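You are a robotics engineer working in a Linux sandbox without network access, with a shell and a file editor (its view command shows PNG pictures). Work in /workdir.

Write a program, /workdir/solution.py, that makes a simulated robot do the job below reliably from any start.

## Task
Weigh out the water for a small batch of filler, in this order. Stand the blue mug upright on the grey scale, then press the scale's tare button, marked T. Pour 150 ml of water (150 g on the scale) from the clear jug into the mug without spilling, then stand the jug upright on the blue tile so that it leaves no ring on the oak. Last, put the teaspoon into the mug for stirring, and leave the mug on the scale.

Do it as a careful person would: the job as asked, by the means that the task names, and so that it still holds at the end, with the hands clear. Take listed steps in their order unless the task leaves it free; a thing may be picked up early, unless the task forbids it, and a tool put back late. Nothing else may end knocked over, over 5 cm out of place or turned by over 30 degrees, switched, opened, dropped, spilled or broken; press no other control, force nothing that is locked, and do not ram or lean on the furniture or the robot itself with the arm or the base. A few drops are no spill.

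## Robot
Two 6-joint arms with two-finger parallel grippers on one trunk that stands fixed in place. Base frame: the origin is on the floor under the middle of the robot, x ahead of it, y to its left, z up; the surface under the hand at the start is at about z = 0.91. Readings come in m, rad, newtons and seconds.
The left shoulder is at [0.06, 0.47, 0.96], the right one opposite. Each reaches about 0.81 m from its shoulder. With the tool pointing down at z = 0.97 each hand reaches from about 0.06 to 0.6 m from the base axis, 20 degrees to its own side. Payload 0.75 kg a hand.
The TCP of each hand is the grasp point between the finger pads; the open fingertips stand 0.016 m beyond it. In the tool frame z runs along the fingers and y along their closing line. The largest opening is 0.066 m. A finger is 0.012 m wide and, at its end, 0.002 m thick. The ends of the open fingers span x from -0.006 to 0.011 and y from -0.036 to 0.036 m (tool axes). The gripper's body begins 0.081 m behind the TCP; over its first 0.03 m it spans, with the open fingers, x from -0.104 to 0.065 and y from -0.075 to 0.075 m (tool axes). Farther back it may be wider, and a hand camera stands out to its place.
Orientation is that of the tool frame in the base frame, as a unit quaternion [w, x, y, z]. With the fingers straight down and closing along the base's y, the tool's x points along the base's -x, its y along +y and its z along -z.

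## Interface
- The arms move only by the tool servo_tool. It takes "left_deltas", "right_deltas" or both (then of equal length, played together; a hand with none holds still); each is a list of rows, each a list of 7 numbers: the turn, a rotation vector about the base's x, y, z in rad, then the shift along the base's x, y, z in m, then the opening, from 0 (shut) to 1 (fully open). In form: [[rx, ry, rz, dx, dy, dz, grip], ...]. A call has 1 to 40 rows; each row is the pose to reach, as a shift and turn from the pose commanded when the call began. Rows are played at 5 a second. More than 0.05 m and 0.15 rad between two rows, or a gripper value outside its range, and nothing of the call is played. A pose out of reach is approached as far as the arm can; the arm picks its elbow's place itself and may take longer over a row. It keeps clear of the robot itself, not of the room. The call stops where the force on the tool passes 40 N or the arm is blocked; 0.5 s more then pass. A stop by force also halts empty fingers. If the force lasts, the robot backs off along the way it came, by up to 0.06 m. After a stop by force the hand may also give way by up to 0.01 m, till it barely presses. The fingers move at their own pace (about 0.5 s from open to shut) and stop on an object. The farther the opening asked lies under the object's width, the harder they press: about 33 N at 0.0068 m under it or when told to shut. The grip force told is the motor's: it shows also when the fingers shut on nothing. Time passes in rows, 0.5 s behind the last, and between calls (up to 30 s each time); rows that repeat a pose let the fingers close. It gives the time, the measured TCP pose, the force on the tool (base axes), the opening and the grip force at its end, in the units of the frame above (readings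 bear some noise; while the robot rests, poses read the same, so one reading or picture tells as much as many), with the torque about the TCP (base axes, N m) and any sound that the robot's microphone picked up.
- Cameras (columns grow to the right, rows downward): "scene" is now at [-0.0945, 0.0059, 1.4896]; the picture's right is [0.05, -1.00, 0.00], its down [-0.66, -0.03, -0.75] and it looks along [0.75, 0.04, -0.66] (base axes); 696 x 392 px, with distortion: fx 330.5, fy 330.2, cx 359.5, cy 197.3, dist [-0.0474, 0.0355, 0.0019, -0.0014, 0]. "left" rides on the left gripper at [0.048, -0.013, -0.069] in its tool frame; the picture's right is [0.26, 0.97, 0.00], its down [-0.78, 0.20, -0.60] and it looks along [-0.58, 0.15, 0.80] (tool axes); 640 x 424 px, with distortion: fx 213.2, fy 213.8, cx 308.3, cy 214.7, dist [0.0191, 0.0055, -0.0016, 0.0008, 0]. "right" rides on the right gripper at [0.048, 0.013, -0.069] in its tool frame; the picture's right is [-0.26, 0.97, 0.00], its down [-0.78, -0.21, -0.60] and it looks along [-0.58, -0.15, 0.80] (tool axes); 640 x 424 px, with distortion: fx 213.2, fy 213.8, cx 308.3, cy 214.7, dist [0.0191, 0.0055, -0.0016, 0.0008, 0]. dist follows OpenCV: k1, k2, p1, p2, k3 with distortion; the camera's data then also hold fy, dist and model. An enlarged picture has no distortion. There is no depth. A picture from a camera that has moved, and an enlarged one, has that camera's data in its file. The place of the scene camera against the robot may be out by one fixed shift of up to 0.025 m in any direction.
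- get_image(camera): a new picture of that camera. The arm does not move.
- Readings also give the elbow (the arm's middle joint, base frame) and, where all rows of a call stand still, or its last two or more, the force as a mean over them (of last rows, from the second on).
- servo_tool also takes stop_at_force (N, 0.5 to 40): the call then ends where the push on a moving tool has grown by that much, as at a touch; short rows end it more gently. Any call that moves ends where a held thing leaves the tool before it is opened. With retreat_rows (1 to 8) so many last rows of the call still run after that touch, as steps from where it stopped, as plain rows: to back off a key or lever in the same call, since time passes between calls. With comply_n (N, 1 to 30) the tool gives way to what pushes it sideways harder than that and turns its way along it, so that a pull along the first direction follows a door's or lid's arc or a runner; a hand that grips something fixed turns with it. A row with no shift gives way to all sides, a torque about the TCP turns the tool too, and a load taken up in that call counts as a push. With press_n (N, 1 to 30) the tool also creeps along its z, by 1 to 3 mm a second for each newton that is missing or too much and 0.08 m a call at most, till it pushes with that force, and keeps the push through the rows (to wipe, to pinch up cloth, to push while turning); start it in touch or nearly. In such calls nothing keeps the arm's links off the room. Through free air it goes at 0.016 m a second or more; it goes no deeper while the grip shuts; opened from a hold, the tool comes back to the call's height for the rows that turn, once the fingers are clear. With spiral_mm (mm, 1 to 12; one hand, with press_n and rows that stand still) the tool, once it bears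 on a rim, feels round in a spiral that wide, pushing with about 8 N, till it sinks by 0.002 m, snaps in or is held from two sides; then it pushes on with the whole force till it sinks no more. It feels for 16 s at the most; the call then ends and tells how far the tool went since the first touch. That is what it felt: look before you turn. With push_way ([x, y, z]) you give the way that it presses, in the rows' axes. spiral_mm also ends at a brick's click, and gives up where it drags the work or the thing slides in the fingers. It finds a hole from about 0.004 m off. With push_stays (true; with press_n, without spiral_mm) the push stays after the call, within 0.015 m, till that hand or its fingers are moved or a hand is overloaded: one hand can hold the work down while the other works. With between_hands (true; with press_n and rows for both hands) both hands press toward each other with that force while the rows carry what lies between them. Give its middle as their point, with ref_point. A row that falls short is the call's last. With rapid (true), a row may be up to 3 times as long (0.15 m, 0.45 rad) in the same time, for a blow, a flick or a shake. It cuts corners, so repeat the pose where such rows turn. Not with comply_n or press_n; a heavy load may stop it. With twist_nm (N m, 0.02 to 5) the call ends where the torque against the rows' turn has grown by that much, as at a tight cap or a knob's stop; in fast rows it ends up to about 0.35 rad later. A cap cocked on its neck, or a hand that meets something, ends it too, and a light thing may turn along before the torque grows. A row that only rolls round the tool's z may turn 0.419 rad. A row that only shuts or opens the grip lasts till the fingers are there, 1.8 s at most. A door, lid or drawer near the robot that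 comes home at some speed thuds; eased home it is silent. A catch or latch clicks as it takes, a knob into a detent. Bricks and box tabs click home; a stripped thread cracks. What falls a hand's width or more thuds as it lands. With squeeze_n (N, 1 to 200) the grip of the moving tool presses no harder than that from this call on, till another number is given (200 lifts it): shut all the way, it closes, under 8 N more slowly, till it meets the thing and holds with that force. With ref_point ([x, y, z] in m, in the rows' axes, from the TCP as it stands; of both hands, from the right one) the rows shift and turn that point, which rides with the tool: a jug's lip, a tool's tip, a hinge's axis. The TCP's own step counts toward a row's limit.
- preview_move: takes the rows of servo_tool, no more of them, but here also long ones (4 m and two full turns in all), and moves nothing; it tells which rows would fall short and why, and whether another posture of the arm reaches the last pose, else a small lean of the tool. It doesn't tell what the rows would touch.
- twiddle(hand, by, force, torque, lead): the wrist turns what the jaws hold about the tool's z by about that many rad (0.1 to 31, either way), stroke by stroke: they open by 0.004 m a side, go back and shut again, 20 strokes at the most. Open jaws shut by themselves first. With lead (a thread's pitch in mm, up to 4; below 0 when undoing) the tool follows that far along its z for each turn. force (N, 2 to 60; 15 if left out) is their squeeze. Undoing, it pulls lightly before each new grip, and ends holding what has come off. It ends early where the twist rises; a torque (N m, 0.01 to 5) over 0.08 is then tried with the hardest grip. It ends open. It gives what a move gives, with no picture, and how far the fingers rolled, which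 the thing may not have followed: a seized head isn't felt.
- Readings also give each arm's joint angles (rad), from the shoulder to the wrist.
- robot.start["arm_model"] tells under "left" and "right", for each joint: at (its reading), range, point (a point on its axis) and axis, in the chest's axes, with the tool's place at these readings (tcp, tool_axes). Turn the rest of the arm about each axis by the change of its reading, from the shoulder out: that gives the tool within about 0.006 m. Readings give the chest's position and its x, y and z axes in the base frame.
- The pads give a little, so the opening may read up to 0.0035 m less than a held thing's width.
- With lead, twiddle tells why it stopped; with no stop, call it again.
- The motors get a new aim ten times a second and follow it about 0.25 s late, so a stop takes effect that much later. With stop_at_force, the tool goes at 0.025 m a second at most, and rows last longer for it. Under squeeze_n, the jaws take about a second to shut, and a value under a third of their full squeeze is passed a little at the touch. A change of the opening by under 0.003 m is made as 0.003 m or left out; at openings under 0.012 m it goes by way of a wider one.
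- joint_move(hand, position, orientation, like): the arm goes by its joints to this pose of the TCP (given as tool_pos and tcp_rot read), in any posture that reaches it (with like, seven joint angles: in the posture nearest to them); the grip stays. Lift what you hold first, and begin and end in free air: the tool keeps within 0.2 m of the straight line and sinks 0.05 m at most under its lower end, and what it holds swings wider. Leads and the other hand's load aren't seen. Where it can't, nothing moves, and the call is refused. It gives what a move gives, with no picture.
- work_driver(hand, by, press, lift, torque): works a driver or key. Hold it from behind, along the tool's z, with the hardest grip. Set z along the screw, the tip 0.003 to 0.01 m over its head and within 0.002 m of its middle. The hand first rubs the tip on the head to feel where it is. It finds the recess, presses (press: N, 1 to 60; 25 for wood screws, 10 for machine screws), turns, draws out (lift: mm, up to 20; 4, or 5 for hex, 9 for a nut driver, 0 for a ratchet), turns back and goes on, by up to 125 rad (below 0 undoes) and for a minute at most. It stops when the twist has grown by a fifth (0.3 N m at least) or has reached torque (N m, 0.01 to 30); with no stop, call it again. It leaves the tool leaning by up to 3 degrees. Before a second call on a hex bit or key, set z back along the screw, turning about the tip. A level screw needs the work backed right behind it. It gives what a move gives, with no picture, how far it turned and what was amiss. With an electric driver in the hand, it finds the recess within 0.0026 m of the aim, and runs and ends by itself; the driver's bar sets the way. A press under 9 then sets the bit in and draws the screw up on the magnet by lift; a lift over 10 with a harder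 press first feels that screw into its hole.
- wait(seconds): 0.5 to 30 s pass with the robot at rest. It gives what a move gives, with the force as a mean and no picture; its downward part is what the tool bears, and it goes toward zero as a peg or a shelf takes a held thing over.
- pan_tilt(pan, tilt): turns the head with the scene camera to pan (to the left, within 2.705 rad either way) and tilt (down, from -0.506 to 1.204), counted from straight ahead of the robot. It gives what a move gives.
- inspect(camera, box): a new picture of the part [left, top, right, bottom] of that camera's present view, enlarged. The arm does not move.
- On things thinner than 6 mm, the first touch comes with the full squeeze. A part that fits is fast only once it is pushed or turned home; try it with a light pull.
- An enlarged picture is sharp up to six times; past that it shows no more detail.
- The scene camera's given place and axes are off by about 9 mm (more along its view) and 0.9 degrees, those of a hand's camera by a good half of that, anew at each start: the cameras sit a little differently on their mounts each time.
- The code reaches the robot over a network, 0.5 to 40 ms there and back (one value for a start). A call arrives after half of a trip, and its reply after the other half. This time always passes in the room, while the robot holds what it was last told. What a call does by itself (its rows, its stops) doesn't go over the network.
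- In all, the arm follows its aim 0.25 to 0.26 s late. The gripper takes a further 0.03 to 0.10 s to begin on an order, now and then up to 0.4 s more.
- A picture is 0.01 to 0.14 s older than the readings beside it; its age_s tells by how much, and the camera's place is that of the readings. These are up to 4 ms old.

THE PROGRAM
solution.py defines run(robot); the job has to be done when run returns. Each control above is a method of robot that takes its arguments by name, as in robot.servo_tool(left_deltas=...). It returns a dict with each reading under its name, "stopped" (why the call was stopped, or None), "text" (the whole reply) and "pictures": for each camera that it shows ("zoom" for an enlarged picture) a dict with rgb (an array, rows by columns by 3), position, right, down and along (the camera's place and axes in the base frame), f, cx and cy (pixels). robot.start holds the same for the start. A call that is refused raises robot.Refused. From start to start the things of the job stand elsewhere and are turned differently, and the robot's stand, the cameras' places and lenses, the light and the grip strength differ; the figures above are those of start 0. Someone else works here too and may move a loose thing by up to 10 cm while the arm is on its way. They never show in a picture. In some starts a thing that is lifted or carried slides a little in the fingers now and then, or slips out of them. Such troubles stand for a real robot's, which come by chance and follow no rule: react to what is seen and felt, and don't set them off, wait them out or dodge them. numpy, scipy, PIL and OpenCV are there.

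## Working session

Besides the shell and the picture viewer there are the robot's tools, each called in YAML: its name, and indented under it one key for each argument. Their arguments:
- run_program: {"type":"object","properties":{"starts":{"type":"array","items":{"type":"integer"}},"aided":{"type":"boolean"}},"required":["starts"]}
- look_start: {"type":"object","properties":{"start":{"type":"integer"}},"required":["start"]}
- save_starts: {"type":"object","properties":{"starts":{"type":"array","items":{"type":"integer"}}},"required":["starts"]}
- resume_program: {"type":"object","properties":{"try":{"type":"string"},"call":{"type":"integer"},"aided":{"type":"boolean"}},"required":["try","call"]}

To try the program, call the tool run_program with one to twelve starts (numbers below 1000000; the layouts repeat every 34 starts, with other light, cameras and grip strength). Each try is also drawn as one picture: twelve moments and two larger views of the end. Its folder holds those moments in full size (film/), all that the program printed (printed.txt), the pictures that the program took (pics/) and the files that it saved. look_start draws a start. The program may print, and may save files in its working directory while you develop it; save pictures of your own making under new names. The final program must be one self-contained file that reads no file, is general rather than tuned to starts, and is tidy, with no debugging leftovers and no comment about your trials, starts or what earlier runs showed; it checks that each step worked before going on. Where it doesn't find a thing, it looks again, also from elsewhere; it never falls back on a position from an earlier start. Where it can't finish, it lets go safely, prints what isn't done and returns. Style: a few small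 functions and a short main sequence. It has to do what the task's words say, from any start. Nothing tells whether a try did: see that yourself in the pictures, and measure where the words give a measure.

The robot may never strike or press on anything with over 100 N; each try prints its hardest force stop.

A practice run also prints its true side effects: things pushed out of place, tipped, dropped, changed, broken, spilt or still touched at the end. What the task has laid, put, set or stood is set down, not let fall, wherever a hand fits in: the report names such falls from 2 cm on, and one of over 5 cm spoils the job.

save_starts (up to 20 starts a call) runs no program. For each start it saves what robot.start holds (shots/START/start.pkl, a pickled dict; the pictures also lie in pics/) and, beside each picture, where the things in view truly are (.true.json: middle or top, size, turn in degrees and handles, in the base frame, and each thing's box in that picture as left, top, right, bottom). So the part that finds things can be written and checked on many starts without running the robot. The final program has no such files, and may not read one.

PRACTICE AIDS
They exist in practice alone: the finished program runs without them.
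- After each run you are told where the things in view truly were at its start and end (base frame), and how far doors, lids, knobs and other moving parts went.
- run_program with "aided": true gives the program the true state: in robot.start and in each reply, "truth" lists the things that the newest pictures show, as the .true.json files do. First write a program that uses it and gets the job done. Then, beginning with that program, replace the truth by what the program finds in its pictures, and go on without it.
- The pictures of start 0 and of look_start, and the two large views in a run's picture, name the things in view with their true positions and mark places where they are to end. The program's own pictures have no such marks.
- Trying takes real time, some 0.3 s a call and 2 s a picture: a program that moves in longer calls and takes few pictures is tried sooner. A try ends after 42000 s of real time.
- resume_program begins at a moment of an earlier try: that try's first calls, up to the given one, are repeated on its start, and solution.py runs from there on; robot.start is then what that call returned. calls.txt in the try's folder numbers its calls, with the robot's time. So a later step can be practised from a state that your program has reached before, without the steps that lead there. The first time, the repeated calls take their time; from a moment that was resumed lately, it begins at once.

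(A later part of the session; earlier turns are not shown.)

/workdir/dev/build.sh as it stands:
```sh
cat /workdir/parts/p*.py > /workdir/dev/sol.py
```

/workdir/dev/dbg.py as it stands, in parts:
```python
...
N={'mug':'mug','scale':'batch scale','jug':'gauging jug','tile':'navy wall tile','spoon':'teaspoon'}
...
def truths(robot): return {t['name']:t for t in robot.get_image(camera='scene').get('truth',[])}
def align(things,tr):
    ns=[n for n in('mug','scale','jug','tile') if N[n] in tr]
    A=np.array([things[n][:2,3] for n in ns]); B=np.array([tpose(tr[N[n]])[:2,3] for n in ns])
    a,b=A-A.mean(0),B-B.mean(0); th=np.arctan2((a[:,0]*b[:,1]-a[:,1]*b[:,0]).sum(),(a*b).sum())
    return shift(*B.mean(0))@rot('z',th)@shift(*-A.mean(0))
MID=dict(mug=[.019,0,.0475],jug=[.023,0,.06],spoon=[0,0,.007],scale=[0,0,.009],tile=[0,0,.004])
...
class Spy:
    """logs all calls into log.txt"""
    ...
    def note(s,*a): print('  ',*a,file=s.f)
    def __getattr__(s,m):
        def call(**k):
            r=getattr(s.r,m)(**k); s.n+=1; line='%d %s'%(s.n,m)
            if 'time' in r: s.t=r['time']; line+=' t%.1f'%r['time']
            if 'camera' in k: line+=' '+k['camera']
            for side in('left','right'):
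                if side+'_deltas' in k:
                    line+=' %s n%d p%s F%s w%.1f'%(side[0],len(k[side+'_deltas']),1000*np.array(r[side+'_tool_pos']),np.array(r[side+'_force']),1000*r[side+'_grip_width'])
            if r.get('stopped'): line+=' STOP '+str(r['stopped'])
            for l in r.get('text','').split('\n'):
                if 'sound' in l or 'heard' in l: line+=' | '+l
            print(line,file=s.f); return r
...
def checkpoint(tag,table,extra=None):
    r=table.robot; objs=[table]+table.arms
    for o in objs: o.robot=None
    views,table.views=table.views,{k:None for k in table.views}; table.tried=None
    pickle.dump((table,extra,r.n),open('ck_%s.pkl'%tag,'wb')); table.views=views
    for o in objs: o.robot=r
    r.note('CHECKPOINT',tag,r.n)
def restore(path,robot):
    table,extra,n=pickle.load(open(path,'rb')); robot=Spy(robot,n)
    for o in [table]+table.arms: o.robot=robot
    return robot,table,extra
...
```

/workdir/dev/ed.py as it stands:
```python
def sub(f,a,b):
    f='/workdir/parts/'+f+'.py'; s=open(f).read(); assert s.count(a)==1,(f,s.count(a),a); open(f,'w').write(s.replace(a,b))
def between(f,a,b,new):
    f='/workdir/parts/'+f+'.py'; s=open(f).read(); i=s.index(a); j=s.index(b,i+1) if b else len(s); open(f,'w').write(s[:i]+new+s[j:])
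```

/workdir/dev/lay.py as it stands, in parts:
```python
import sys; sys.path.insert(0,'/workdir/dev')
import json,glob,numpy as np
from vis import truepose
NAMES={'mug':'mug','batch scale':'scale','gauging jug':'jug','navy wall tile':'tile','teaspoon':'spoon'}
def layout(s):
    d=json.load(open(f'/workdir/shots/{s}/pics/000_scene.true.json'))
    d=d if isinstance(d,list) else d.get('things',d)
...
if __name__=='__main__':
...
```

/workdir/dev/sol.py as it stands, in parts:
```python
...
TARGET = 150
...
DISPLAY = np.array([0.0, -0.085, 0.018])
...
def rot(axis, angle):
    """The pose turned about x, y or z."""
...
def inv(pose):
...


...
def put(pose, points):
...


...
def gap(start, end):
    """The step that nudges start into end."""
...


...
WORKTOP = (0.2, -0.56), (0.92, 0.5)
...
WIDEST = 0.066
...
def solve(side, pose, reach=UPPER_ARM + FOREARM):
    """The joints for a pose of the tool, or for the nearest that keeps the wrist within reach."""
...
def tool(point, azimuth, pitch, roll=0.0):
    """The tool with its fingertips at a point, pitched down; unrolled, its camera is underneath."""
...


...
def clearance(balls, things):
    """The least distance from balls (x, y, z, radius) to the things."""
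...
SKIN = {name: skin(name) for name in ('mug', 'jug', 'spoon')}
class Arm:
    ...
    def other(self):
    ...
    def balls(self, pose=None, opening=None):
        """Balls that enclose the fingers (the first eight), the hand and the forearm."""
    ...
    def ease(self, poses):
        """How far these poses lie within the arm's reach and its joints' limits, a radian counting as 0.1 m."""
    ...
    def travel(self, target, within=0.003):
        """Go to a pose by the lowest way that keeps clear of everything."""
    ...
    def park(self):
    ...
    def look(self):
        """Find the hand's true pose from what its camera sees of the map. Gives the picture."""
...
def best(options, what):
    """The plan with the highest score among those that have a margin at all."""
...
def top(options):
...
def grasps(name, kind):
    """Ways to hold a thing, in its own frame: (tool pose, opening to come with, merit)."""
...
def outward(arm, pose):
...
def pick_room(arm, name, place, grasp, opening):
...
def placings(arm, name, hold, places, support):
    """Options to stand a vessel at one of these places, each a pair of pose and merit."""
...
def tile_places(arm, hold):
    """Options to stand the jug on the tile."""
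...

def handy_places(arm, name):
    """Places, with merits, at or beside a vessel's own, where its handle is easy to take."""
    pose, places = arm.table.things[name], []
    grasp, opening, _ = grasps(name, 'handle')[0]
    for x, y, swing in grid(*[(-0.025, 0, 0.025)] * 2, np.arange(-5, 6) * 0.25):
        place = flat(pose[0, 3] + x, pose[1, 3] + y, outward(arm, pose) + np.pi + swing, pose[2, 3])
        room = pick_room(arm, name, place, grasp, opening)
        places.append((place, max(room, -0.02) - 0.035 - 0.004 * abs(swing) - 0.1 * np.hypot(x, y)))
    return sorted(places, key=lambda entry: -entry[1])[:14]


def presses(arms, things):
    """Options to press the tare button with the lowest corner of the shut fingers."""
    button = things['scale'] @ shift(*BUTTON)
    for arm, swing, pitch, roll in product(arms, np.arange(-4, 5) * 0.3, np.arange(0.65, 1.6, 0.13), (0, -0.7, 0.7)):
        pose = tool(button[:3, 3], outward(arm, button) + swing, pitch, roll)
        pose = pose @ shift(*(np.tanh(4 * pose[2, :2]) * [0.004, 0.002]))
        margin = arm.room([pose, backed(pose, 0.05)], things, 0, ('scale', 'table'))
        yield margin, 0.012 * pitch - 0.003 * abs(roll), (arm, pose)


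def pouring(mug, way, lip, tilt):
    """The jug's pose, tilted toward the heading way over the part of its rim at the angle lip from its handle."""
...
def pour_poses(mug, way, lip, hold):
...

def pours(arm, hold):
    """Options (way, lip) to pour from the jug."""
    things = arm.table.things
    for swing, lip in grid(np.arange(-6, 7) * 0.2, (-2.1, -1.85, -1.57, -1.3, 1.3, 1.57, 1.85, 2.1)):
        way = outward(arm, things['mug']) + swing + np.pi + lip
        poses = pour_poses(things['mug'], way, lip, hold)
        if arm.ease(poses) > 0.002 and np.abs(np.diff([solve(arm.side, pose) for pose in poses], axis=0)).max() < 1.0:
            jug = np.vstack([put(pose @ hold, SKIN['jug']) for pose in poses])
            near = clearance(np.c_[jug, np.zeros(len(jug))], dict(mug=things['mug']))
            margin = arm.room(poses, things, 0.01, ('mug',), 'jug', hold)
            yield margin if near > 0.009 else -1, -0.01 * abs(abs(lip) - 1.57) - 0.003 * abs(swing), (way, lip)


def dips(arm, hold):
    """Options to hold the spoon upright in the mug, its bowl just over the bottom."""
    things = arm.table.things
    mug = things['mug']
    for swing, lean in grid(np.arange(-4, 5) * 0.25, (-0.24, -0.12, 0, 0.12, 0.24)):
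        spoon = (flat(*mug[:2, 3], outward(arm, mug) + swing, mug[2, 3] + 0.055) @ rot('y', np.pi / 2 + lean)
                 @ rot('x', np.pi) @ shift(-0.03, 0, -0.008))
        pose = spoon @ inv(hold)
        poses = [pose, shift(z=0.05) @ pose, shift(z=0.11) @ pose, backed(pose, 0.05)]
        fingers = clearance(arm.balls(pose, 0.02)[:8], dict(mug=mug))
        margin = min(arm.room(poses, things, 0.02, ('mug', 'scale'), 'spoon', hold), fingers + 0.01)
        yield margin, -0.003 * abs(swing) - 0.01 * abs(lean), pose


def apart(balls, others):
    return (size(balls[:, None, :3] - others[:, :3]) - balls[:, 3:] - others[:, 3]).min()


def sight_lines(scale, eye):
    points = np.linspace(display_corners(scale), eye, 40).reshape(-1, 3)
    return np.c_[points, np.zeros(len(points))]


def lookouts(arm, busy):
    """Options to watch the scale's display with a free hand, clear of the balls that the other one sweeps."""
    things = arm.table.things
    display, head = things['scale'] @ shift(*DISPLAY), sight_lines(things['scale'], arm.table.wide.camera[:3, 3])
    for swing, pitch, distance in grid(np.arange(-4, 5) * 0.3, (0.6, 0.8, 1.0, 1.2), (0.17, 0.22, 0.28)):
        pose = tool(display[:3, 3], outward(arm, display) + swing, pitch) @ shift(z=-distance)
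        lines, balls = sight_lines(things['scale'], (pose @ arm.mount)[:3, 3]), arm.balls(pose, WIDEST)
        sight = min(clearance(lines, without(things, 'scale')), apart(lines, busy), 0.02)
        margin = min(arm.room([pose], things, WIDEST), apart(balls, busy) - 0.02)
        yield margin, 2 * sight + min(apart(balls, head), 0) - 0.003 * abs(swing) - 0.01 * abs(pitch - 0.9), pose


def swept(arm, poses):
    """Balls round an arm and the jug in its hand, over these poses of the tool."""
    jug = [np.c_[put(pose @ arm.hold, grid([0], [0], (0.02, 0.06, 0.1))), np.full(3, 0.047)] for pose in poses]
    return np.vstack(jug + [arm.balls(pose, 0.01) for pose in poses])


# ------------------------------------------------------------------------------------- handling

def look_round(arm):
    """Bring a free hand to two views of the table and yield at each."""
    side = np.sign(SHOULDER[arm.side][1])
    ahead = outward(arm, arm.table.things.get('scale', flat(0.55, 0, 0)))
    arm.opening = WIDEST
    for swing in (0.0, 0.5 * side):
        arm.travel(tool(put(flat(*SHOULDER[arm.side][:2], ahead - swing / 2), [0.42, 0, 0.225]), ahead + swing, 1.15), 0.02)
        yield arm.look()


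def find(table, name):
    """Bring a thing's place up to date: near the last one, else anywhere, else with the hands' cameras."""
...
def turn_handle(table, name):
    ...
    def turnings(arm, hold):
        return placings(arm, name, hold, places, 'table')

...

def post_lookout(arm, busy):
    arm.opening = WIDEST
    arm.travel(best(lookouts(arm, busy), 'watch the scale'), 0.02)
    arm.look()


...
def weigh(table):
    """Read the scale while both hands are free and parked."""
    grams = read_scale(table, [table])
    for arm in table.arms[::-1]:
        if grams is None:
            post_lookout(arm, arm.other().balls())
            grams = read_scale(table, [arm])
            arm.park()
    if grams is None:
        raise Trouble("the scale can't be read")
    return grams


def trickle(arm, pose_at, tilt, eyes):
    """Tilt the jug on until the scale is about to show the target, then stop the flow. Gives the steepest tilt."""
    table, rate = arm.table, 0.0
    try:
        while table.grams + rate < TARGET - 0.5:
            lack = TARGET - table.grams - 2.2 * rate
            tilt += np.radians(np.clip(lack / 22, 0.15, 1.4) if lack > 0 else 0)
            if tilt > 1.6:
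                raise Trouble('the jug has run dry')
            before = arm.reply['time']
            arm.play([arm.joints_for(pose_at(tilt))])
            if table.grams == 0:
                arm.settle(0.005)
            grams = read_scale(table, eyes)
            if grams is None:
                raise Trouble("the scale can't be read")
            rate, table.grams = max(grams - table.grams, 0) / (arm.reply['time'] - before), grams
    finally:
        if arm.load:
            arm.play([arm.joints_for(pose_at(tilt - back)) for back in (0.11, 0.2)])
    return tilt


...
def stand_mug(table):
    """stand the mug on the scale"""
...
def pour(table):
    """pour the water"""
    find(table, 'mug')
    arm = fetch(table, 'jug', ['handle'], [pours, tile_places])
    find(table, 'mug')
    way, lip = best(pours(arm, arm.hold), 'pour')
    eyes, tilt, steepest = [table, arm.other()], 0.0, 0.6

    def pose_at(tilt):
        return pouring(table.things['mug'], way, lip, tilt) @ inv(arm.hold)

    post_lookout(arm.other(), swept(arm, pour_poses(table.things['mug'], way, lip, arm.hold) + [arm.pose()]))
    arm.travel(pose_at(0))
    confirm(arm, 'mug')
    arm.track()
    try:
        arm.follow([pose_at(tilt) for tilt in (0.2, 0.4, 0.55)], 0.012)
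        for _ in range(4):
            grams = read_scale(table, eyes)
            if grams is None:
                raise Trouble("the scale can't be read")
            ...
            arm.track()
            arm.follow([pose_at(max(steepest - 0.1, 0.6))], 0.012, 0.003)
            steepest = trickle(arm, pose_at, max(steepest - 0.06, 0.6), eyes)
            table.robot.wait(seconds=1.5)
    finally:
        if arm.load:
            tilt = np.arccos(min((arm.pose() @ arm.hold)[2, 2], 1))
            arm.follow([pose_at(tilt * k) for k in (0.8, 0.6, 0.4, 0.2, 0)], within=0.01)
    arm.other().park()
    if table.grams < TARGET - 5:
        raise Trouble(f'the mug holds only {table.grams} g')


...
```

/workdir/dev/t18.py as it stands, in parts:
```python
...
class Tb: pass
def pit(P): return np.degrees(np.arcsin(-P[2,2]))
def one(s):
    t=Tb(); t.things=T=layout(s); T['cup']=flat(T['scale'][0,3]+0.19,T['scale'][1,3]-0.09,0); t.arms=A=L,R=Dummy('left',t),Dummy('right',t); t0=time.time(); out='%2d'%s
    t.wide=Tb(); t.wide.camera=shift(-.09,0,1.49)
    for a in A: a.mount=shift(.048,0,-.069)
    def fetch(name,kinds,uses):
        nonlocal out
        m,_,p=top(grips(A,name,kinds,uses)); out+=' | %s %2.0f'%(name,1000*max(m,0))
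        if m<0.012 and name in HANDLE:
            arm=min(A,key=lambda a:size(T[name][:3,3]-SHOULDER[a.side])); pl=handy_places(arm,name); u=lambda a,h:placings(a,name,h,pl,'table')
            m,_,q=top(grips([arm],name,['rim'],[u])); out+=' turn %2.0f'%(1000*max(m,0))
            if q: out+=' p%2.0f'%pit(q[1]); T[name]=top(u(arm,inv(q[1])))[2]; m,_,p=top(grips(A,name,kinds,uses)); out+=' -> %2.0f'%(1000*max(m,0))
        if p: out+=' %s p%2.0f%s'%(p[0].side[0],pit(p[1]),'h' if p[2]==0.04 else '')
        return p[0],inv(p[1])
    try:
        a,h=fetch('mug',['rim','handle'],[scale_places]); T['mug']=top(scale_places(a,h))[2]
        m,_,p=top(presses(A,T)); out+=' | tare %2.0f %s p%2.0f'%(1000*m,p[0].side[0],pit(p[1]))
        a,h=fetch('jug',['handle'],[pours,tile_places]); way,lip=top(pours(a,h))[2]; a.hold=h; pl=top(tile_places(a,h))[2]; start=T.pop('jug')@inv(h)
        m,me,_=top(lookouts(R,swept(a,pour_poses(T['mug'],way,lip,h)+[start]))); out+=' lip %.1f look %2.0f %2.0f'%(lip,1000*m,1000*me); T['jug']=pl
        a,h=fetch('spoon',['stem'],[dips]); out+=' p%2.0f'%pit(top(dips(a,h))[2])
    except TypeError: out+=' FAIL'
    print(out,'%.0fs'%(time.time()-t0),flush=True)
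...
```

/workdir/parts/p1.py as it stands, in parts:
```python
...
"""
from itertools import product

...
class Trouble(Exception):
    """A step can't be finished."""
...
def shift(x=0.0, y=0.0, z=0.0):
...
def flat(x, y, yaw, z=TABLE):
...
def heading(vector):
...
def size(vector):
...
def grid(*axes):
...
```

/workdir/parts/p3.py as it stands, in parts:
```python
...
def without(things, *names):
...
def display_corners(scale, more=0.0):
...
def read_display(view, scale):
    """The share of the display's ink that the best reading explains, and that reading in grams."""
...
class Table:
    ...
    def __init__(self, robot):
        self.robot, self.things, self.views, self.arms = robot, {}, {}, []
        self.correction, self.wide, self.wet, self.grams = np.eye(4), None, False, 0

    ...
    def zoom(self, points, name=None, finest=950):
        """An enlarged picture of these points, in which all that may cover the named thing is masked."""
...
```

```bash
cd /workdir; python3 - <<'EOF'
import sys; sys.path.insert(0,'dev')
from ed import *
sub('p1','from itertools import product','from itertools import islice, product')
between('p6','def handy_places','def presses','''def handy_places(arm, name):
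    """Places near a vessel's own where its handle is easy to take, with merits, the best first."""
    pose, places = arm.table.things[name], []
    grasp, opening, _ = grasps(name, 'handle')[0]
    for pull, aside, swing in grid((-0.025, 0, 0.03, 0.07, 0.12), (-0.03, 0, 0.03), np.arange(-6, 7) * 0.25):
        place = flat(*pose[:2, 3], outward(arm, pose) + np.pi, pose[2, 3]) @ shift(pull, aside) @ rot('z', swing)
        room = pick_room(arm, name, place, grasp, opening)
        if place[0, 3] > WORKTOP[0][0] + 0.07:
            places.append((place, max(room, -0.02) - 0.004 * abs(swing) - 0.1 * np.hypot(pull, aside)))
    return sorted(places, key=lambda entry: -entry[1])


''')
sub('p7',"        return placings(arm, name, hold, places, 'table')","        return islice((entry for entry in placings(arm, name, hold, places, 'table') if entry[0] > 0.002), 6)")
s=open('dev/t18.py').read()
s=s.replace("u=lambda a,h:placings(a,name,h,pl,'table')","u=lambda a,h:islice((e for e in placings(a,name,h,pl,'table') if e[0]>.002),6)")
s=s.replace("        m,me,_=top(lookouts","""        res={}
        for g,_,_ in grasps('jug','handle'):
            a.hold=inv(g)
            for mm,me,(w,l) in pours(a,a.hold):
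                if mm>0.012:
                    ps=pour_poses(T['mug'],w,l,a.hold)[3:]; ln=sight_lines(T['scale'],t.wide.camera[:3,3]); hs=min(apart(ln,swept(a,ps)),clearance(ln,{'mug':T['mug']}))
                    own=1
                    for P in ps:
                        c=put(inv(P@a.mount),display_corners(T['scale'])); ln=sight_lines(T['scale'],(P@a.mount)[:3,3]); ax=np.array([[.26,.97,0],[-.78,.2,-.6],[-.58,.15,.8]]); c=c@ax.T
                        inn=(c[:,2]>0).all() and (np.abs(c[:,0]/c[:,2])<1.4).all() and (np.abs(c[:,1]/c[:,2])<.95).all()
                        own=min(own,apart(ln,swept(a,[P])[:11]),clearance(ln,{'mug':T['mug']}),1 if inn else -.099)
                    k=(round(pit(g)),l>0); res[k]=np.maximum(res.get(k,(-1,-1)),(hs,own))
        a.hold=h; out=out[:2]+' '+' '.join('%d%s:%3.0f/%3.0f'%(k[0],'-+'[int(k[1])],*(1000*v)) for k,v in sorted(res.items())) if len(sys.argv)>1 else out
        m,me,_=top(lookouts""")
open('dev/t18.py','w').write(s)
EOF
sh dev/build.sh; cd dev; python3 t18.py v | sort -n | sed 's/| spoon.*//'
```

```text
 0 26-:-23/-14 26+:-23/  6 34-:-23/-10 34+:-23/ 13 43-:-23/-11 43+:-23/ 12 52-:-23/-99 52+:-23/ 12 lip -1.6 look 35 35 
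 1 26-: 16/ 19 26+: 27/-99 lip -1.6 look 35 -8 
 2 26-: 35/ -1 26+: 35/-99 34-: 32/ -8 34+: 24/-99 43-: 40/-99 43+: 18/-99 52-: 32/-99 52+: 12/-99 lip -1.6 look -1000  0 
 3 26-: 31/ 15 26+: 31/-99 34-: 31/ 16 34+: 31/-99 43+: 31/-99 lip 1.6 look 35 39 
 4 26-:-22/ -1 26+: 25/-29 34-:-11/ -7 34+: 25/-28 43+: 25/-99 lip 1.6 look 35 39 
 5 26-: 31/ 15 26+: 31/-99 34-: 31/ 16 34+: 31/-99 43+: 31/-99 lip 1.6 look 35 39 
 6 26-: 29/ 18 26+: 31/-99 34-: 31/ 18 34+: 31/-99 43-: 31/ 17 43+: 31/-99 52-: 31/ 16 52+: 31/-99 lip -1.6 look  6 25 
 7 26-: 44/ 18 26+: 47/-99 34-: 47/ 18 34+: 47/-99 43-: 47/ 19 43+: 47/-99 52-: 47/ 16 52+: 36/-99 lip -1.6 look 35 36 
 8 26+: 32/-99 34+: 32/-99 lip 1.6 look 35 39 
 9 26-: 47/ -0 26+: 51/-99 34-: 42/-99 34+: 42/-99 43-: 46/-99 43+: 37/-99 52-: 54/-99 52+:  1/-99 lip -1.6 look -1000  0 
10 26-: 34/ 20 26+: 56/-99 34-: 34/ 19 34+: 56/-99 43-: 34/ 19 43+: 56/-99 52-: 30/ 19 52+: 20/-99 lip 1.6 look 35 39 
11 26-:-17/-22 26+: -9/  4 34-:-10/-16 34+: -9/ 11 43-:-12/-13 43+: -9/ 13 52-:-10/-99 52+:-18/ 14 lip 1.6 look 30  5 
12 26-: 14/-99 26+: 26/-99 34+: -3/-99 43+:-22/-99 lip 1.6 look  2 10 
13 26-:-30/  4 26+: 36/-36 34-:-30/  1 34+: 27/-32 43-:-41/ -4 43+: 11/-99 lip -1.6 look 35 38 
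14 26+: 34/-16 34+: 34/-23 43-:-25/ -7 43+: 34/-23 52+: 30/-27 lip 1.6 look 35 39 
15 26-: 20/ -4 26+: 35/-26 34-:  8/ -5 34+: 35/-25 43-: -1/  1 43+: 35/-23 52-:-23/ -4 52+: 35/-19 lip -1.6 look 35 39 
16 26-: 50/ 18 26+: 56/-99 34-: 51/ 19 34+: 56/-99 43-: 51/ 20 43+: 56/-99 52-: 56/ 17 52+: 42/-99 lip -1.6 look 35 36 
17 26-: 32/ 19 lip -1.6 look 35  7 
18 26-:-12/ -2 26+: 30/-27 34-:-12/ -2 34+: 30/-23 43-: -4/ -5 43+: 30/-20 52-:-17/ -7 52+: 30/-26 lip 1.6 look 35 39 
19 26-: 31/ 17 26+: 31/-99 lip 1.3 look 35 39 
```

```bash
cd /workdir; python3 - <<'EOF'
import sys; sys.path.insert(0,'dev')
from ed import *
between('p6','def pours(arm','def dips','''def apart(balls, others):
    return (size(balls[:, None, :3] - others[:, :3]) - balls[:, 3:] - others[:, 3]).min()


def swept(arm, hold, poses):
    """Balls round an arm and the jug in its hand, over these poses of the tool."""
    jug = [np.c_[put(pose @ hold, grid([0], [0], (0.02, 0.06, 0.1))), np.full(3, 0.047)] for pose in poses]
    return np.vstack(jug + [arm.balls(pose, 0.01) for pose in poses])


def sight(things, camera, balls):
    """By how much, up to 0.015 m, the lines from a camera to the display pass the things and these balls."""
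    points = np.linspace(display_corners(things['scale']), camera[:3, 3], 50).reshape(-1, 3)
    lines = np.c_[points, np.zeros(len(points))]
    return min(clearance(lines, without(things, 'scale', 'jug')), apart(lines, balls), 0.015)


def pours(arm, hold):
    """Options to pour from the jug: way, lip, and whether the head camera sees the display meanwhile."""
    things = arm.table.things
    for swing, lip in grid(np.arange(-6, 7) * 0.2, (-2.1, -1.85, -1.57, -1.3, 1.3, 1.57, 1.85, 2.1)):
        way = outward(arm, things['mug']) + swing + np.pi + lip
        poses = pour_poses(things['mug'], way, lip, hold)
        if arm.ease(poses) > 0.002 and np.abs(np.diff([solve(arm.side, pose) for pose in poses], axis=0)).max() < 1.0:
            jug = np.vstack([put(pose @ hold, SKIN['jug']) for pose in poses])
            if clearance(np.c_[jug, np.zeros(len(jug))], dict(mug=things['mug'])) > 0.009:
                seen = max(sight(things, arm.table.wide.camera, swept(arm, hold, poses[2:])), 0)
                merit = 2 * seen - 0.01 * abs(abs(lip) - 1.57) - 0.003 * abs(swing)
                yield arm.room(poses, things, 0.01, ('mug',), 'jug', hold), merit, (way, lip, seen > 0.005)


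def lookouts(arm, busy):
    """Options to watch the scale's display with a free hand, clear of the balls that the other one sweeps."""
    things = arm.table.things
    display = things['scale'] @ shift(*DISPLAY)
    for swing, pitch, distance in grid(np.arange(-4, 5) * 0.3, (0.6, 0.8, 1.0, 1.2), (0.17, 0.22, 0.28)):
        pose = tool(display[:3, 3], outward(arm, display) + swing, pitch) @ shift(z=-distance)
        if arm.ease([pose]) > 0.002:
            margin = min(arm.room([pose], things, WIDEST), apart(arm.balls(pose, WIDEST), busy) - 0.02)
            yield margin, 3 * sight(things, pose @ arm.mount, busy) - 0.003 * abs(swing) - 0.01 * abs(pitch - 0.9), pose


def watched_pours(arm):
    """Options to pour from the jug as it is held: way, lip, and a lookout for the other hand where one is needed."""
    table = arm.table
    for margin, merit, (way, lip, seen) in pours(arm, arm.hold):
        if seen and not table.blind:
            yield margin, merit + 0.05, (way, lip, None)
        elif margin > 0.002:
            busy = swept(arm, arm.hold, pour_poses(table.things['mug'], way, lip, arm.hold) + [arm.pose()])
            room, worth, lookout = top(lookouts(arm.other(), busy))
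            yield margin, merit + max(room + worth, 0) / 2, (way, lip, lookout)


''')
between('p6',"\n\ndef apart(balls, others):\n    return (size(balls[:, None, :3] - others[:, :3]) - balls[:, 3:] - others[:, 3]).min()\n\n\ndef sight_lines",'','')
sub('p3',"self.correction, self.wide, self.wet, self.grams = np.eye(4), None, False, 0","self.correction, self.wide = np.eye(4), None\n        self.wet, self.blind, self.grams = False, False, 0")
between('p7','def post_lookout','def trickle','''def post_lookout(arm, pose):
    arm.opening = WIDEST
    arm.travel(pose, 0.02)
    arm.look()


def read_scale(table, eyes):
    """The grams on the display, read by the first eye that can; that eye is put first."""
    scale = table.things['scale']
    for eye in list(eyes) * 2:
        share, grams = read_display(eye.zoom(display_corners(scale, 0.012), finest=2500), scale)
        if share > 0.78:
            eyes.sort(key=lambda other: other is not eye)
            return grams
    table.blind = True
    raise Trouble("the scale can't be read")


def weigh(table):
    """Read the scale while both hands are free and parked, by a hand's camera if the head can't."""
    with suppress(Trouble):
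        return read_scale(table, [table])
    arm = max(table.arms, key=lambda arm: sum(top(lookouts(arm, arm.other().balls()))[:2]))
    post_lookout(arm, best(lookouts(arm, arm.other().balls()), 'see the display'))
    grams = read_scale(table, [arm])
    arm.park()
    return grams


''')
sub('p1','from itertools','from contextlib import suppress\nfrom itertools')
sub('p7','''            if grams is None:
                raise Trouble("the scale can't be read")
            rate,''','''            rate,''')
between('p7',"    way, lip = best(pours(arm","    arm.travel(pose_at(0))","""    way, lip, lookout = best(watched_pours(arm), 'pour')
    eyes, steepest = [table, arm], 0.6

    def pose_at(tilt):
        return pouring(table.things['mug'], way, lip, tilt) @ inv(arm.hold)

    if lookout is not None:
        post_lookout(arm.other(), lookout)
        eyes.insert(0, arm.other())
""")
sub('p7','''            grams = read_scale(table, eyes)
            if grams is None:
                raise Trouble("the scale can't be read")
            table.grams, table.wet = grams, True
            if grams >= TARGET - 3:''','''            table.grams, table.wet = read_scale(table, eyes), True
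            if table.grams >= TARGET - 3:''')
sub('p7',"    arm.other().park()\n","    if lookout is not None:\n        arm.other().park()\n")
s=open('dev/t18.py').read()
i=s.index("        a,h=fetch('jug'"); j=s.index("        a,h=fetch('spoon'")
s=s[:i]+"""        a,h=fetch('jug',['handle'],[pours,tile_places]); a.hold=h; pl=top(tile_places(a,h))[2]; start=T.pop('jug')@inv(h); a.pose=lambda:start; t.blind=False
        m,me,(way,lip,lo)=top(watched_pours(a)); out+=' lip %.1f %2.0f %2.0f %s'%(lip,1000*m,1000*me,'' if lo is None else 'LOOK'); T['jug']=pl
"""+s[j:]
open('dev/t18.py','w').write(s)
EOF
sh dev/build.sh; cd dev; python3 t18.py | sort -n
cat >> dbg.py <<'EOF'

def instrument(robot,aided=False):
    """wrap sol's functions with notes; returns the Spy"""
    spy=robot if isinstance(robot,Spy) else Spy(robot); S={}
    def wrap(obj,name,show=None,before=False):
        f=getattr(obj,name)
        def g(*a,**k):
            if before: spy.note('>>',name,*[x for x in a if isinstance(x,str)])
            r=f(*a,**k)
            if show: spy.note('--',name,show(r,*a))
            return r
        g.__doc__=f.__doc__; setattr(obj,name,g)
    def xy(P): return '(%.0f %.0f %.0f y%.0f t%.0f)'%(*(1000*P[:3,3]),np.degrees(heading(P[:,0])),np.degrees(np.arccos(min(1,P[2,2]))))
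    wrap(sol,'match',lambda r,v,n,p:'%s %s'%(n,r and round(r,2)))
    wrap(sol,'read_display',lambda r,*a:'%.2f %d'%r)
    wrap(sol,'register',lambda r,v,t,p,c:'%s n%d %s'%(list(t) if len(t)==1 else '',r[2],1000*gap(shift(*p),r[0]@shift(*p))))
    wrap(Table,'search',lambda r,t,n,e:'%s %s'%(n,r and xy(t.things[n])))
    wrap(Table,'update',lambda r,t,n:'%s %s %s'%(n,r,xy(t.things[n])))
    def tr(r,a):
        P=a.pose()@a.hold; o='%s %s'%(r,xy(P))
        if aided and 'A' in S:
            t=truths(spy).get(N[a.load]); P=S['A']@P
            if t: o+=' ERR %s yaw %.0f tilt %.0f'%(1000*(put(P,MID[a.load])-t['centre']),t['yaw'],t['tilt'])
        return o
    wrap(Arm,'track',tr); wrap(Arm,'descend',lambda r,a,p,*_:1000*gap(p,a.pose()))
    for n in('take','set_down','release','recover','turn_handle','trickle','weigh','post_lookout'): wrap(sol,n,None,True)
    at=sol.attempt
    def attempt(step,table):
        spy.note('== STEP',step.__doc__)
        if aided and 'A' not in S and len(table.things)>3: S['A']=align(table.things,truths(spy))
        checkpoint(step.__name__,table); return at(step,table)
    sol.attempt=attempt
    return spy
def resume(robot,run,tag,aided=False):
    spy,table,_=restore('/workdir/runs/%s/ck_%s.pkl'%(run,tag),robot); instrument(spy,aided)
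    steps=[survey,stand_mug,tare,pour,stand_jug,add_spoon]; steps=steps[[s.__name__ for s in steps].index(tag):]
    return table,steps
EOF
cat > test_full.py <<'EOF'
import sys; sys.path.insert(0,'/workdir/dev')
import dbg, sol
def run(robot): sol.run(dbg.instrument(robot,'truth' in robot.start))
EOF
cp test_full.py ../solution.py
```

```text
 0 | mug 35 r p43h | tare 18 l p45 | jug 24 l p43h lip 1.6 34 38 LOOK | spoon 14 r p80 p 4 4s
 1 | mug  0 turn 12 p46 -> 32 r p34h | tare 35 r p67 | jug 12 l p26h lip 1.6 12 79  | spoon 18 r p90 p 7 1s
 2 | mug 20 l p46 | tare 35 l p89 | jug 35 l p43h lip -1.6 35 78  | spoon 24 l p80 p17 4s
 3 | mug 33 r p52h | tare 35 r p60 | jug  6 turn 35 p69 -> 34 l p34h lip -1.6 34 79  | spoon 24 r p80 p17 4s
 4 | mug  0 turn 35 p57 -> 35 r p43h | tare 17 r p37 | jug 13 l p43h lip 1.6 13 80  | spoon 18 l p80 p 3 2s
 5 | mug 35 r p52h | tare 35 r p60 | jug  0 turn 32 p57 -> 34 l p34h lip -1.6 34 79  | spoon 22 r p80 p10 3s
 6 | mug 24 r p46 | tare 35 l p60 | jug  0 turn 35 p69 -> 34 l p52h lip -1.6 34 80  | spoon 24 l p80 p17 5s
 7 | mug 25 r p46 | tare 35 r p67 | jug 34 l p43h lip -1.6 34 80  | spoon 26 r p69 p21 3s
 8 | mug  0 turn 35 p69 -> 34 r p43h | tare 15 r p60 | jug  0 turn 35 p69 -> 34 l p34h lip 1.6 34 80  | spoon 20 r p80 p10 4s
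 9 | mug  0 turn 35 p57 -> 35 r p34h | tare 35 l p82 | jug 35 l p43h lip -1.6 35 79  | spoon 21 l p90 p14 4s
10 | mug 33 r p52h | tare 35 r p67 | jug 34 l p43h lip 1.6 34 80  | spoon 18 l p90 p 7 2s
11 | mug 35 r p43h | tare 35 l p45 | jug 25 l p52h lip 1.6 34 35 LOOK | spoon 17 r p80 p17 3s
12 | mug 35 r p52h | tare 35 l p60 | jug 23 l p26h lip -1.6 23 76  | spoon 10 r p80 p17 2s
13 | mug 33 r p57 | tare 35 r p52 | jug  0 turn 32 p69 -> 34 l p34h lip 1.6 34 79  | spoon 24 r p80 p17 5s
14 | mug 35 r p52h | tare 35 r p52 | jug 34 l p52h lip 1.6 34 80  | spoon 16 l p57 p26 3s
15 | mug 35 r p69 | tare 35 r p60 | jug  0 turn 35 p83 -> 34 l p43h lip 1.6 34 80  | spoon 24 r p80 p17 9s
16 | mug 28 r p46 | tare 35 r p74 | jug 34 l p43h lip -1.6 34 80  | spoon 24 r p80 p17 3s
17 | mug 23 r p46 | tare 35 r p67 | jug  2 turn 35 p69 -> 26 l p26h lip -1.6 26 80  | spoon 24 r p80 p17 2s
18 | mug 30 r p26h | tare 22 r p37 | jug 34 l p43h lip 1.6 34 80  | spoon 14 l p80 p 4 2s
19 | mug 35 r p57 | tare 33 r p82 | jug  0 turn 35 p69 -> 29 l p26h lip -1.3 29 76  | spoon 24 r p80 p17 4s
```

run_program:
  starts: [10,0]
  aided: true

```text
start 10: the program ran to its end; ended at 268 s after 203 calls; force stops 0; side effects: mug blue tipped; picture: runs/017_start10/film.png
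truly, at the start (base frame, m): mug middle [0.521, -0.221, 0.957], turned -173.0 degrees; batch scale middle [0.542, -0.028, 0.919], turned -77.0 degrees; batch scale tare button middle [0.471, -0.101, 0.929], slid to -0.0 (shut 0.0, open 0.002); gauging jug middle [0.4, 0.346, 0.97], turned 105.0 degrees; navy wall tile middle [0.577, 0.346, 0.914], turned 73.0 degrees; teaspoon middle [0.306, 0.04, 0.917], turned 175.0 degrees
truly, at the end (base frame, m): mug middle [0.498, -0.287, 0.941], turned -77.0 degrees; batch scale middle [0.542, -0.028, 0.919], turned -77.0 degrees; batch scale tare button middle [0.471, -0.101, 0.929], slid to -0.0 (shut 0.0, open 0.002); gauging jug middle [0.4, 0.346, 0.97], turned 105.0 degrees; navy wall tile middle [0.577, 0.346, 0.914], turned 73.0 degrees; teaspoon middle [0.306, 0.04, 0.917], turned 175.0 degrees
truly, parts that move: batch scale tare button slides from 0 (shut) to 2 (open) mm: -0 at the start, -0 to -0 on the way, -0 at the end
Trying to stand the mug on the scale: the mug has slipped out of the right hand.
Trying to stand the mug on the scale: the mug was not found.
Trying to stand the mug on the scale: the mug was not found.
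Trying to stand the mug on the scale: the mug was not found.
Trying to stand the mug on the scale: the mug was not found.
Not done: stand the mug on the scale; tare the scale; pour the water; stand the jug on the tile; put the teaspoon into the mug

start 0: the program ran to its end; ended at 130 s after 115 calls; force stops 0; side effects: none; picture: runs/017_start0/film.png
truly, at the start (base frame, m): mug middle [0.447, -0.3, 0.957], turned 163.0 degrees; batch scale middle [0.541, -0.045, 0.919], turned 100.0 degrees; batch scale tare button middle [0.616, 0.024, 0.929], slid to -0.0 (shut 0.0, open 0.002); gauging jug middle [0.391, 0.188, 0.97], turned -172.0 degrees; navy wall tile middle [0.629, 0.229, 0.914], turned 17.0 degrees; teaspoon middle [0.321, -0.019, 0.917], turned 156.0 degrees
truly, at the end (base frame, m): mug middle [0.447, -0.3, 0.957], turned 163.0 degrees; batch scale middle [0.541, -0.045, 0.919], turned 100.0 degrees; batch scale tare button middle [0.616, 0.024, 0.929], slid to -0.0 (shut 0.0, open 0.002); gauging jug middle [0.391, 0.188, 0.97], turned -172.0 degrees; navy wall tile middle [0.629, 0.229, 0.914], turned 17.0 degrees; teaspoon middle [0.321, -0.019, 0.917], turned 156.0 degrees
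truly, parts that move: batch scale tare button slides from 0 (shut) to 2 (open) mm: -0 at the start, -0 to -0 on the way, -0 at the end
Trying to stand the mug on the scale: the handle of the mug points elsewhere.
Trying to stand the mug on the scale: the handle of the mug points elsewhere.
Trying to stand the mug on the scale: the handle of the mug points elsewhere.
Trying to stand the mug on the scale: the handle of the mug points elsewhere.
Trying to stand the mug on the scale: the handle of the mug points elsewhere.
Not done: stand the mug on the scale; tare the scale; pour the water; stand the jug on the tile; put the teaspoon into the mug
```

```bash
cd /workdir; awk '/STEP stand the mug/{f=1} f' runs/017_start10/log.txt | grep -v -E 'inspect|get_image' | head -40 | cut -c1-230; echo; awk '/STEP stand the mug/{f=1} f' runs/017_start0/log.txt | grep -E '^  ' | head -16 | cut -c1-150
```

```text
   == STEP stand the mug on the scale
   CHECKPOINT stand_mug 30
   -- match scale 0.81
   -- update scale True (566 -39 910 y-77 t0)
   -- match mug 0.55
   -- update mug True (562 -231 910 y-174 t0)
   -- match mug 0.56
   -- update mug True (562 -231 910 y-174 t0)
   >> take mug
34 servo_tool t49.9 r n24 p[ 428.3 -232.4 1057.6] F[-0.1 -0.7  4.8] w39.9
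35 servo_tool t50.7 r n1 p[ 431.7 -230.7 1063.2] F[-1.3  1.2 -4.1] w39.9
   -- register  n125 [-1.2  2.5 -0.2 -3.6 -9.7  8.4]
   -- match mug 0.6
   -- match mug 0.62
38 servo_tool t53.6 r n8 p[ 476.8 -222.9 1007.9] F[-11.3  -8.5  -0.9] w39.9
39 servo_tool t54.3 r n1 p[ 477.3 -223.  1007.6] F[-0.3  0.4 -6.6] w39.9
40 servo_tool t55.0 r n1 p[ 477.1 -223.4 1007.7] F[ 2.9  2.6 -5.6] w39.9
41 servo_tool t55.7 r n1 p[ 477.3 -223.9 1009.4] F[ 6.9  7.1 -3.2] w39.9
   -- register  n101 [0.3 0.2 0.2 4.3 1.9 4.7]
   -- match mug 0.6
   -- match mug 0.82
44 servo_tool t57.5 r n4 p[ 487.5 -222.8  978.9] F[1.2 1.3 6.3] w39.9
45 servo_tool t58.2 r n1 p[ 487.6 -220.5  976.1] F[-11.5  -7.7  -1.8] w39.9
   -- register  n87 [-0.8 -0.5  0.4 -0.6  6.  -2.2]
   -- match mug 0.62
   -- match mug 0.71
48 servo_tool t59.7 r n1 p[ 488.1 -220.6  976. ] F[-8.5 -5.5  1.1] w8.8
49 servo_tool t61.0 r n4 p[ 489.8 -219.3 1009.5] F[  1.4   2.2 -12.7] w8.8
50 servo_tool t61.7 r n1 p[ 487.2 -221.8 1007.2] F[15.5  9.8 -4.6] w8.8
   -- register  n34 [-0.3 -0.4  0.5 -1.1  3.4 -1.1]
   -- register ['mug'] n76 [  0.3   0.7  -0.7 -14.4 -13.6  -0.3]
   -- track True (563 -233 941 y-174 t2) ERR [ 1.6 -3.2  0.4] yaw -173 tilt 1
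   >> set_down scale
54 servo_tool t66.1 r n21 p[ 499.1 -136.1 1058.6] F[-1.5  0.1 -1.3] w0.0 STOP stopped in row 13 (right hand): the held thing left the tool; the commanded pose is now the measured one
   >> recover
55 servo_tool t67.2 l n3 p[ 269.1  524.7 1184.9] F[-1.3 -2.9 -4.1] w66.1
   >> release
56 servo_tool t68.4 r n1 p[ 499.2 -136.3 1058.7] F[ 3.5  2.  -0.8] w30.1
57 servo_tool t70.5 r n8 p[ 482.4 -153.8 1128.4] F[ 1.6  0.9 -9.1] w30.1
58 servo_tool t76.9 r n29 p[ 274.3 -510.7 1201.3] F[9.3 0.5 8.9] w30.1

   == STEP stand the mug on the scale
   CHECKPOINT stand_mug 29
   -- match scale 0.78
   -- update scale True (550 -50 910 y100 t0)
   -- match mug 0.59
   -- update mug True (473 -313 910 y163 t0)
   -- match mug 0.59
   -- update mug True (473 -313 910 y163 t0)
   >> take mug
   -- register  n136 [-1.4 -2.9 -0.2  0.5  5.1 -0.3]
   -- match mug 0.76
   -- match mug 0.68
   >> recover
   >> release
   -- match scale 0.78
   -- update scale True (550 -50 910 y100 t0)
```

View /workdir/runs/017_start10/film.png

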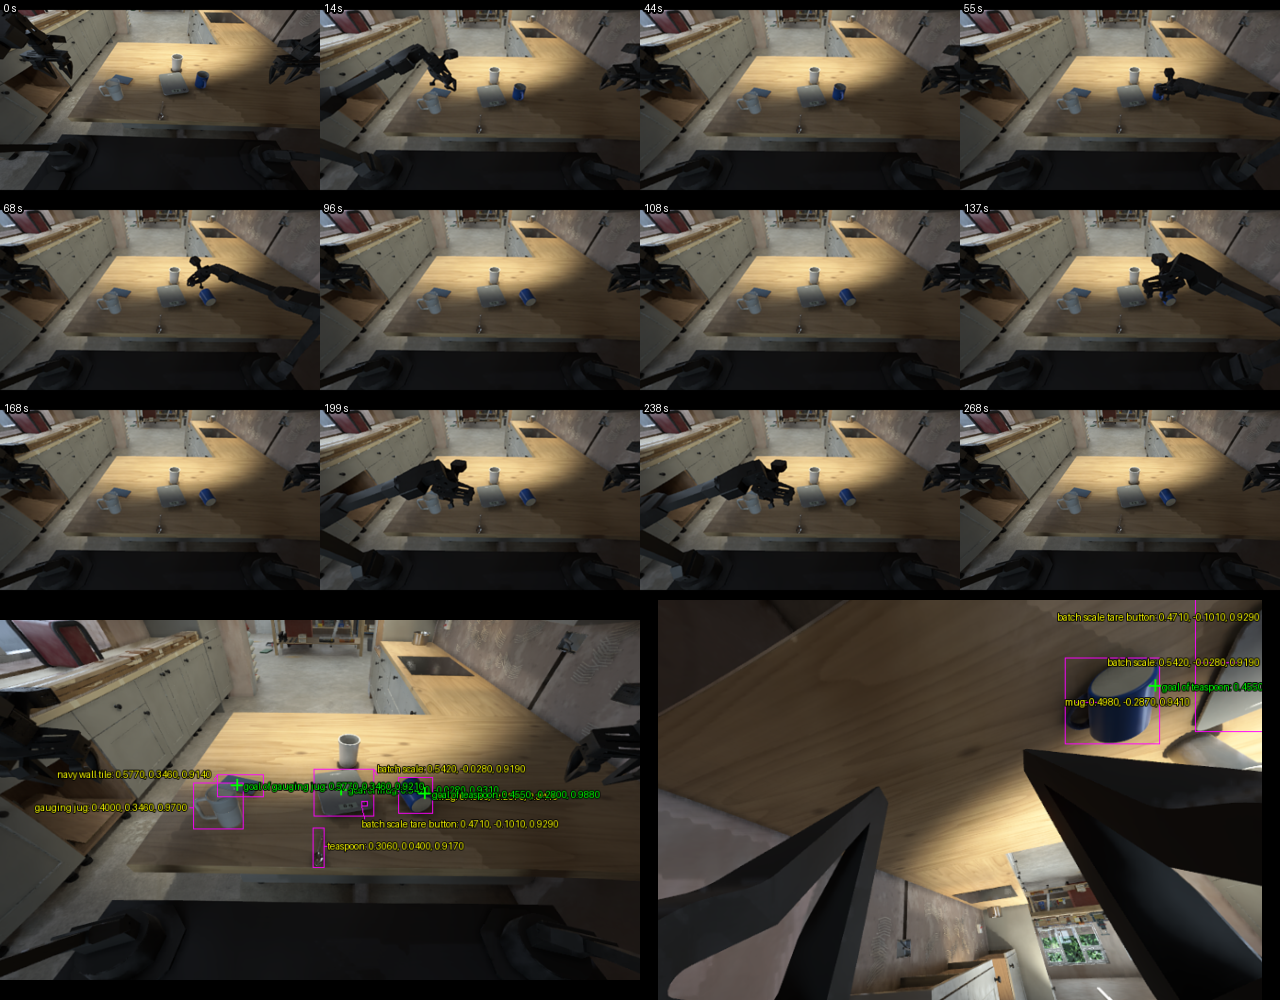

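```bash
cd /workdir; python3 - <<'EOF'
s=open('dev/dbg.py').read()
s=s.replace("            if r.get('stopped'): line+=' STOP '+str(r['stopped'])","            if r.get('stopped'): line+=' STOP '+str(r['stopped'])+' '+str([(k,v) for k,v in r.items() if 'sound' in k or 'grip_force' in k])")
s=s.replace("    at=sol.attempt\n","""    sp=sol.spin
    def spin(views,name,pose,*a):
        r=sp(views,name,pose,*a)
        if len(views)>1: pickle.dump((views,name,pose),open('spin_%d.pkl'%spy.n,'wb')); spy.note('-- spin',name,xy(pose),xy(r))
        return r
    sol.spin=spin
    at=sol.attempt
""")
open('dev/dbg.py','w').write(s)
EOF
cat > solution.py <<'EOF'
import sys; sys.path.insert(0,'/workdir/dev')
import dbg, sol, numpy as np
def run(robot):
    s=0 if robot.start['time']<0 else None
    table,steps=dbg.resume(robot,open('/workdir/dev/which').read().strip(),'stand_mug')
    try: sol.stand_mug(table)
    except sol.Trouble as e: print(e)
EOF
echo 017_start10 > dev/which
```

```text
(no output)
```

resume_program:
  try: "017_start10"
  call: 30

```text
start 10: the program ran to its end; ended at 71 s after 28 calls; force stops 0; side effects: mug blue tipped; picture: runs/018_start10/film.png
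truly, at the start (base frame, m): mug middle [0.521, -0.221, 0.957], turned -173.0 degrees; batch scale middle [0.542, -0.028, 0.919], turned -77.0 degrees; batch scale tare button middle [0.471, -0.101, 0.929], slid to -0.0 (shut 0.0, open 0.002); gauging jug middle [0.4, 0.346, 0.97], turned 105.0 degrees; navy wall tile middle [0.577, 0.346, 0.914], turned 73.0 degrees; teaspoon middle [0.306, 0.04, 0.917], turned 175.0 degrees
truly, at the end (base frame, m): mug middle [0.615, -0.212, 0.941], turned -59.0 degrees; batch scale middle [0.542, -0.028, 0.919], turned -77.0 degrees; batch scale tare button middle [0.471, -0.101, 0.929], slid to -0.0 (shut 0.0, open 0.002); gauging jug middle [0.4, 0.346, 0.97], turned 105.0 degrees; navy wall tile middle [0.577, 0.346, 0.914], turned 73.0 degrees; teaspoon middle [0.306, 0.04, 0.917], turned 175.0 degrees; filler powder pot middle [0.73, -0.058, 0.965], turned 90.0 degrees
truly, parts that move: batch scale tare button slides from 0 (shut) to 2 (open) mm: -0 at the start, -0 to -0 on the way, -0 at the end
the mug has slipped out of the right hand
```

```bash
cd /workdir; grep -v -E 'inspect|get_image' runs/018_start10/log.txt | tail -22 | cut -c1-250; echo 017_start0 > dev/which
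```

```text
41 servo_tool t55.7 r n1 p[ 476.  -224.4 1008.1] F[13.7  8.9 -0.7] w39.9
42 servo_tool t56.5 r n1 p[ 475.3 -221.6 1010.5] F[ 1.1  3.2 -5.9] w39.9
43 servo_tool t57.2 r n1 p[ 477.6 -223.9 1011.7] F[ 3.5  4.5 -5.1] w39.9
   -- register  n93 [-0.2 -0.  -0.2  2.9  1.9  2.5]
   -- match mug 0.59
   -- match mug 0.74
46 servo_tool t59.1 r n4 p[ 487.4 -224.5  981.3] F[1.1 2.1 6.3] w39.9
47 servo_tool t59.8 r n1 p[ 487.3 -220.2  976. ] F[-10.7 -10.5  -1.8] w39.9
48 servo_tool t60.5 r n1 p[ 486.3 -219.5  975.5] F[ 1.6  0.4 -6.7] w39.9
49 servo_tool t61.2 r n1 p[ 488.1 -222.7  976.2] F[ 0.6  0.8 -5.7] w39.9
50 servo_tool t61.9 r n1 p[ 488.1 -221.9  977. ] F[ 0.2  0.2 -6.2] w39.9
   -- register  n85 [-0.5 -0.2  0.6  1.3  2.8  1.1]
   -- match mug 0.65
   -- match mug 0.75
53 servo_tool t63.3 r n1 p[ 488.5 -221.3  978. ] F[1.4 2.  0.6] w8.8
54 servo_tool t64.7 r n4 p[ 489.5 -219.7 1010.5] F[  1.4   1.2 -12.1] w8.8
55 servo_tool t65.4 r n1 p[ 487.5 -223.8 1007.4] F[13.7 12.6 -2.4] w8.8
   -- register  n34 [-0.   0.2  0.3  1.7  1.7  0.7]
   -- register ['mug'] n73 [-1.4  0.3  0.8 -5.  -7.6  0.3]
   -- track True (560 -233 940 y-174 t0)
   >> set_down scale
58 servo_tool t70.5 r n21 p[ 512.7  -89.1 1059.8] F[-6.7 -5.3 -4.7] w0.0 STOP stopped in row 18 (right hand): the held thing left the tool; the commanded pose is now the measured one [('left_grip_force', 0.0), ('right_grip_force', 17.7)]
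```

resume_program:
  try: "017_start0"
  call: 29

```text
start 0: the program ran to its end; ended at 90 s after 40 calls; force stops 0; side effects: none; picture: runs/019_start0/film.png
truly, at the start (base frame, m): mug middle [0.447, -0.3, 0.957], turned 163.0 degrees; batch scale middle [0.541, -0.045, 0.919], turned 100.0 degrees; batch scale tare button middle [0.616, 0.024, 0.929], slid to -0.0 (shut 0.0, open 0.002); gauging jug middle [0.391, 0.188, 0.97], turned -172.0 degrees; navy wall tile middle [0.629, 0.229, 0.914], turned 17.0 degrees; teaspoon middle [0.321, -0.019, 0.917], turned 156.0 degrees
truly, at the end (base frame, m): mug middle [0.508, -0.046, 0.975], turned 176.0 degrees; batch scale middle [0.541, -0.045, 0.919], turned 100.0 degrees; batch scale tare button middle [0.616, 0.024, 0.929], slid to -0.0 (shut 0.0, open 0.002); gauging jug middle [0.391, 0.188, 0.97], turned -172.0 degrees; navy wall tile middle [0.629, 0.229, 0.914], turned 17.0 degrees; teaspoon middle [0.321, -0.019, 0.917], turned 156.0 degrees
truly, parts that move: batch scale tare button slides from 0 (shut) to 2 (open) mm: -0 at the start, -0 to -0 on the way, -0 at the end
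```

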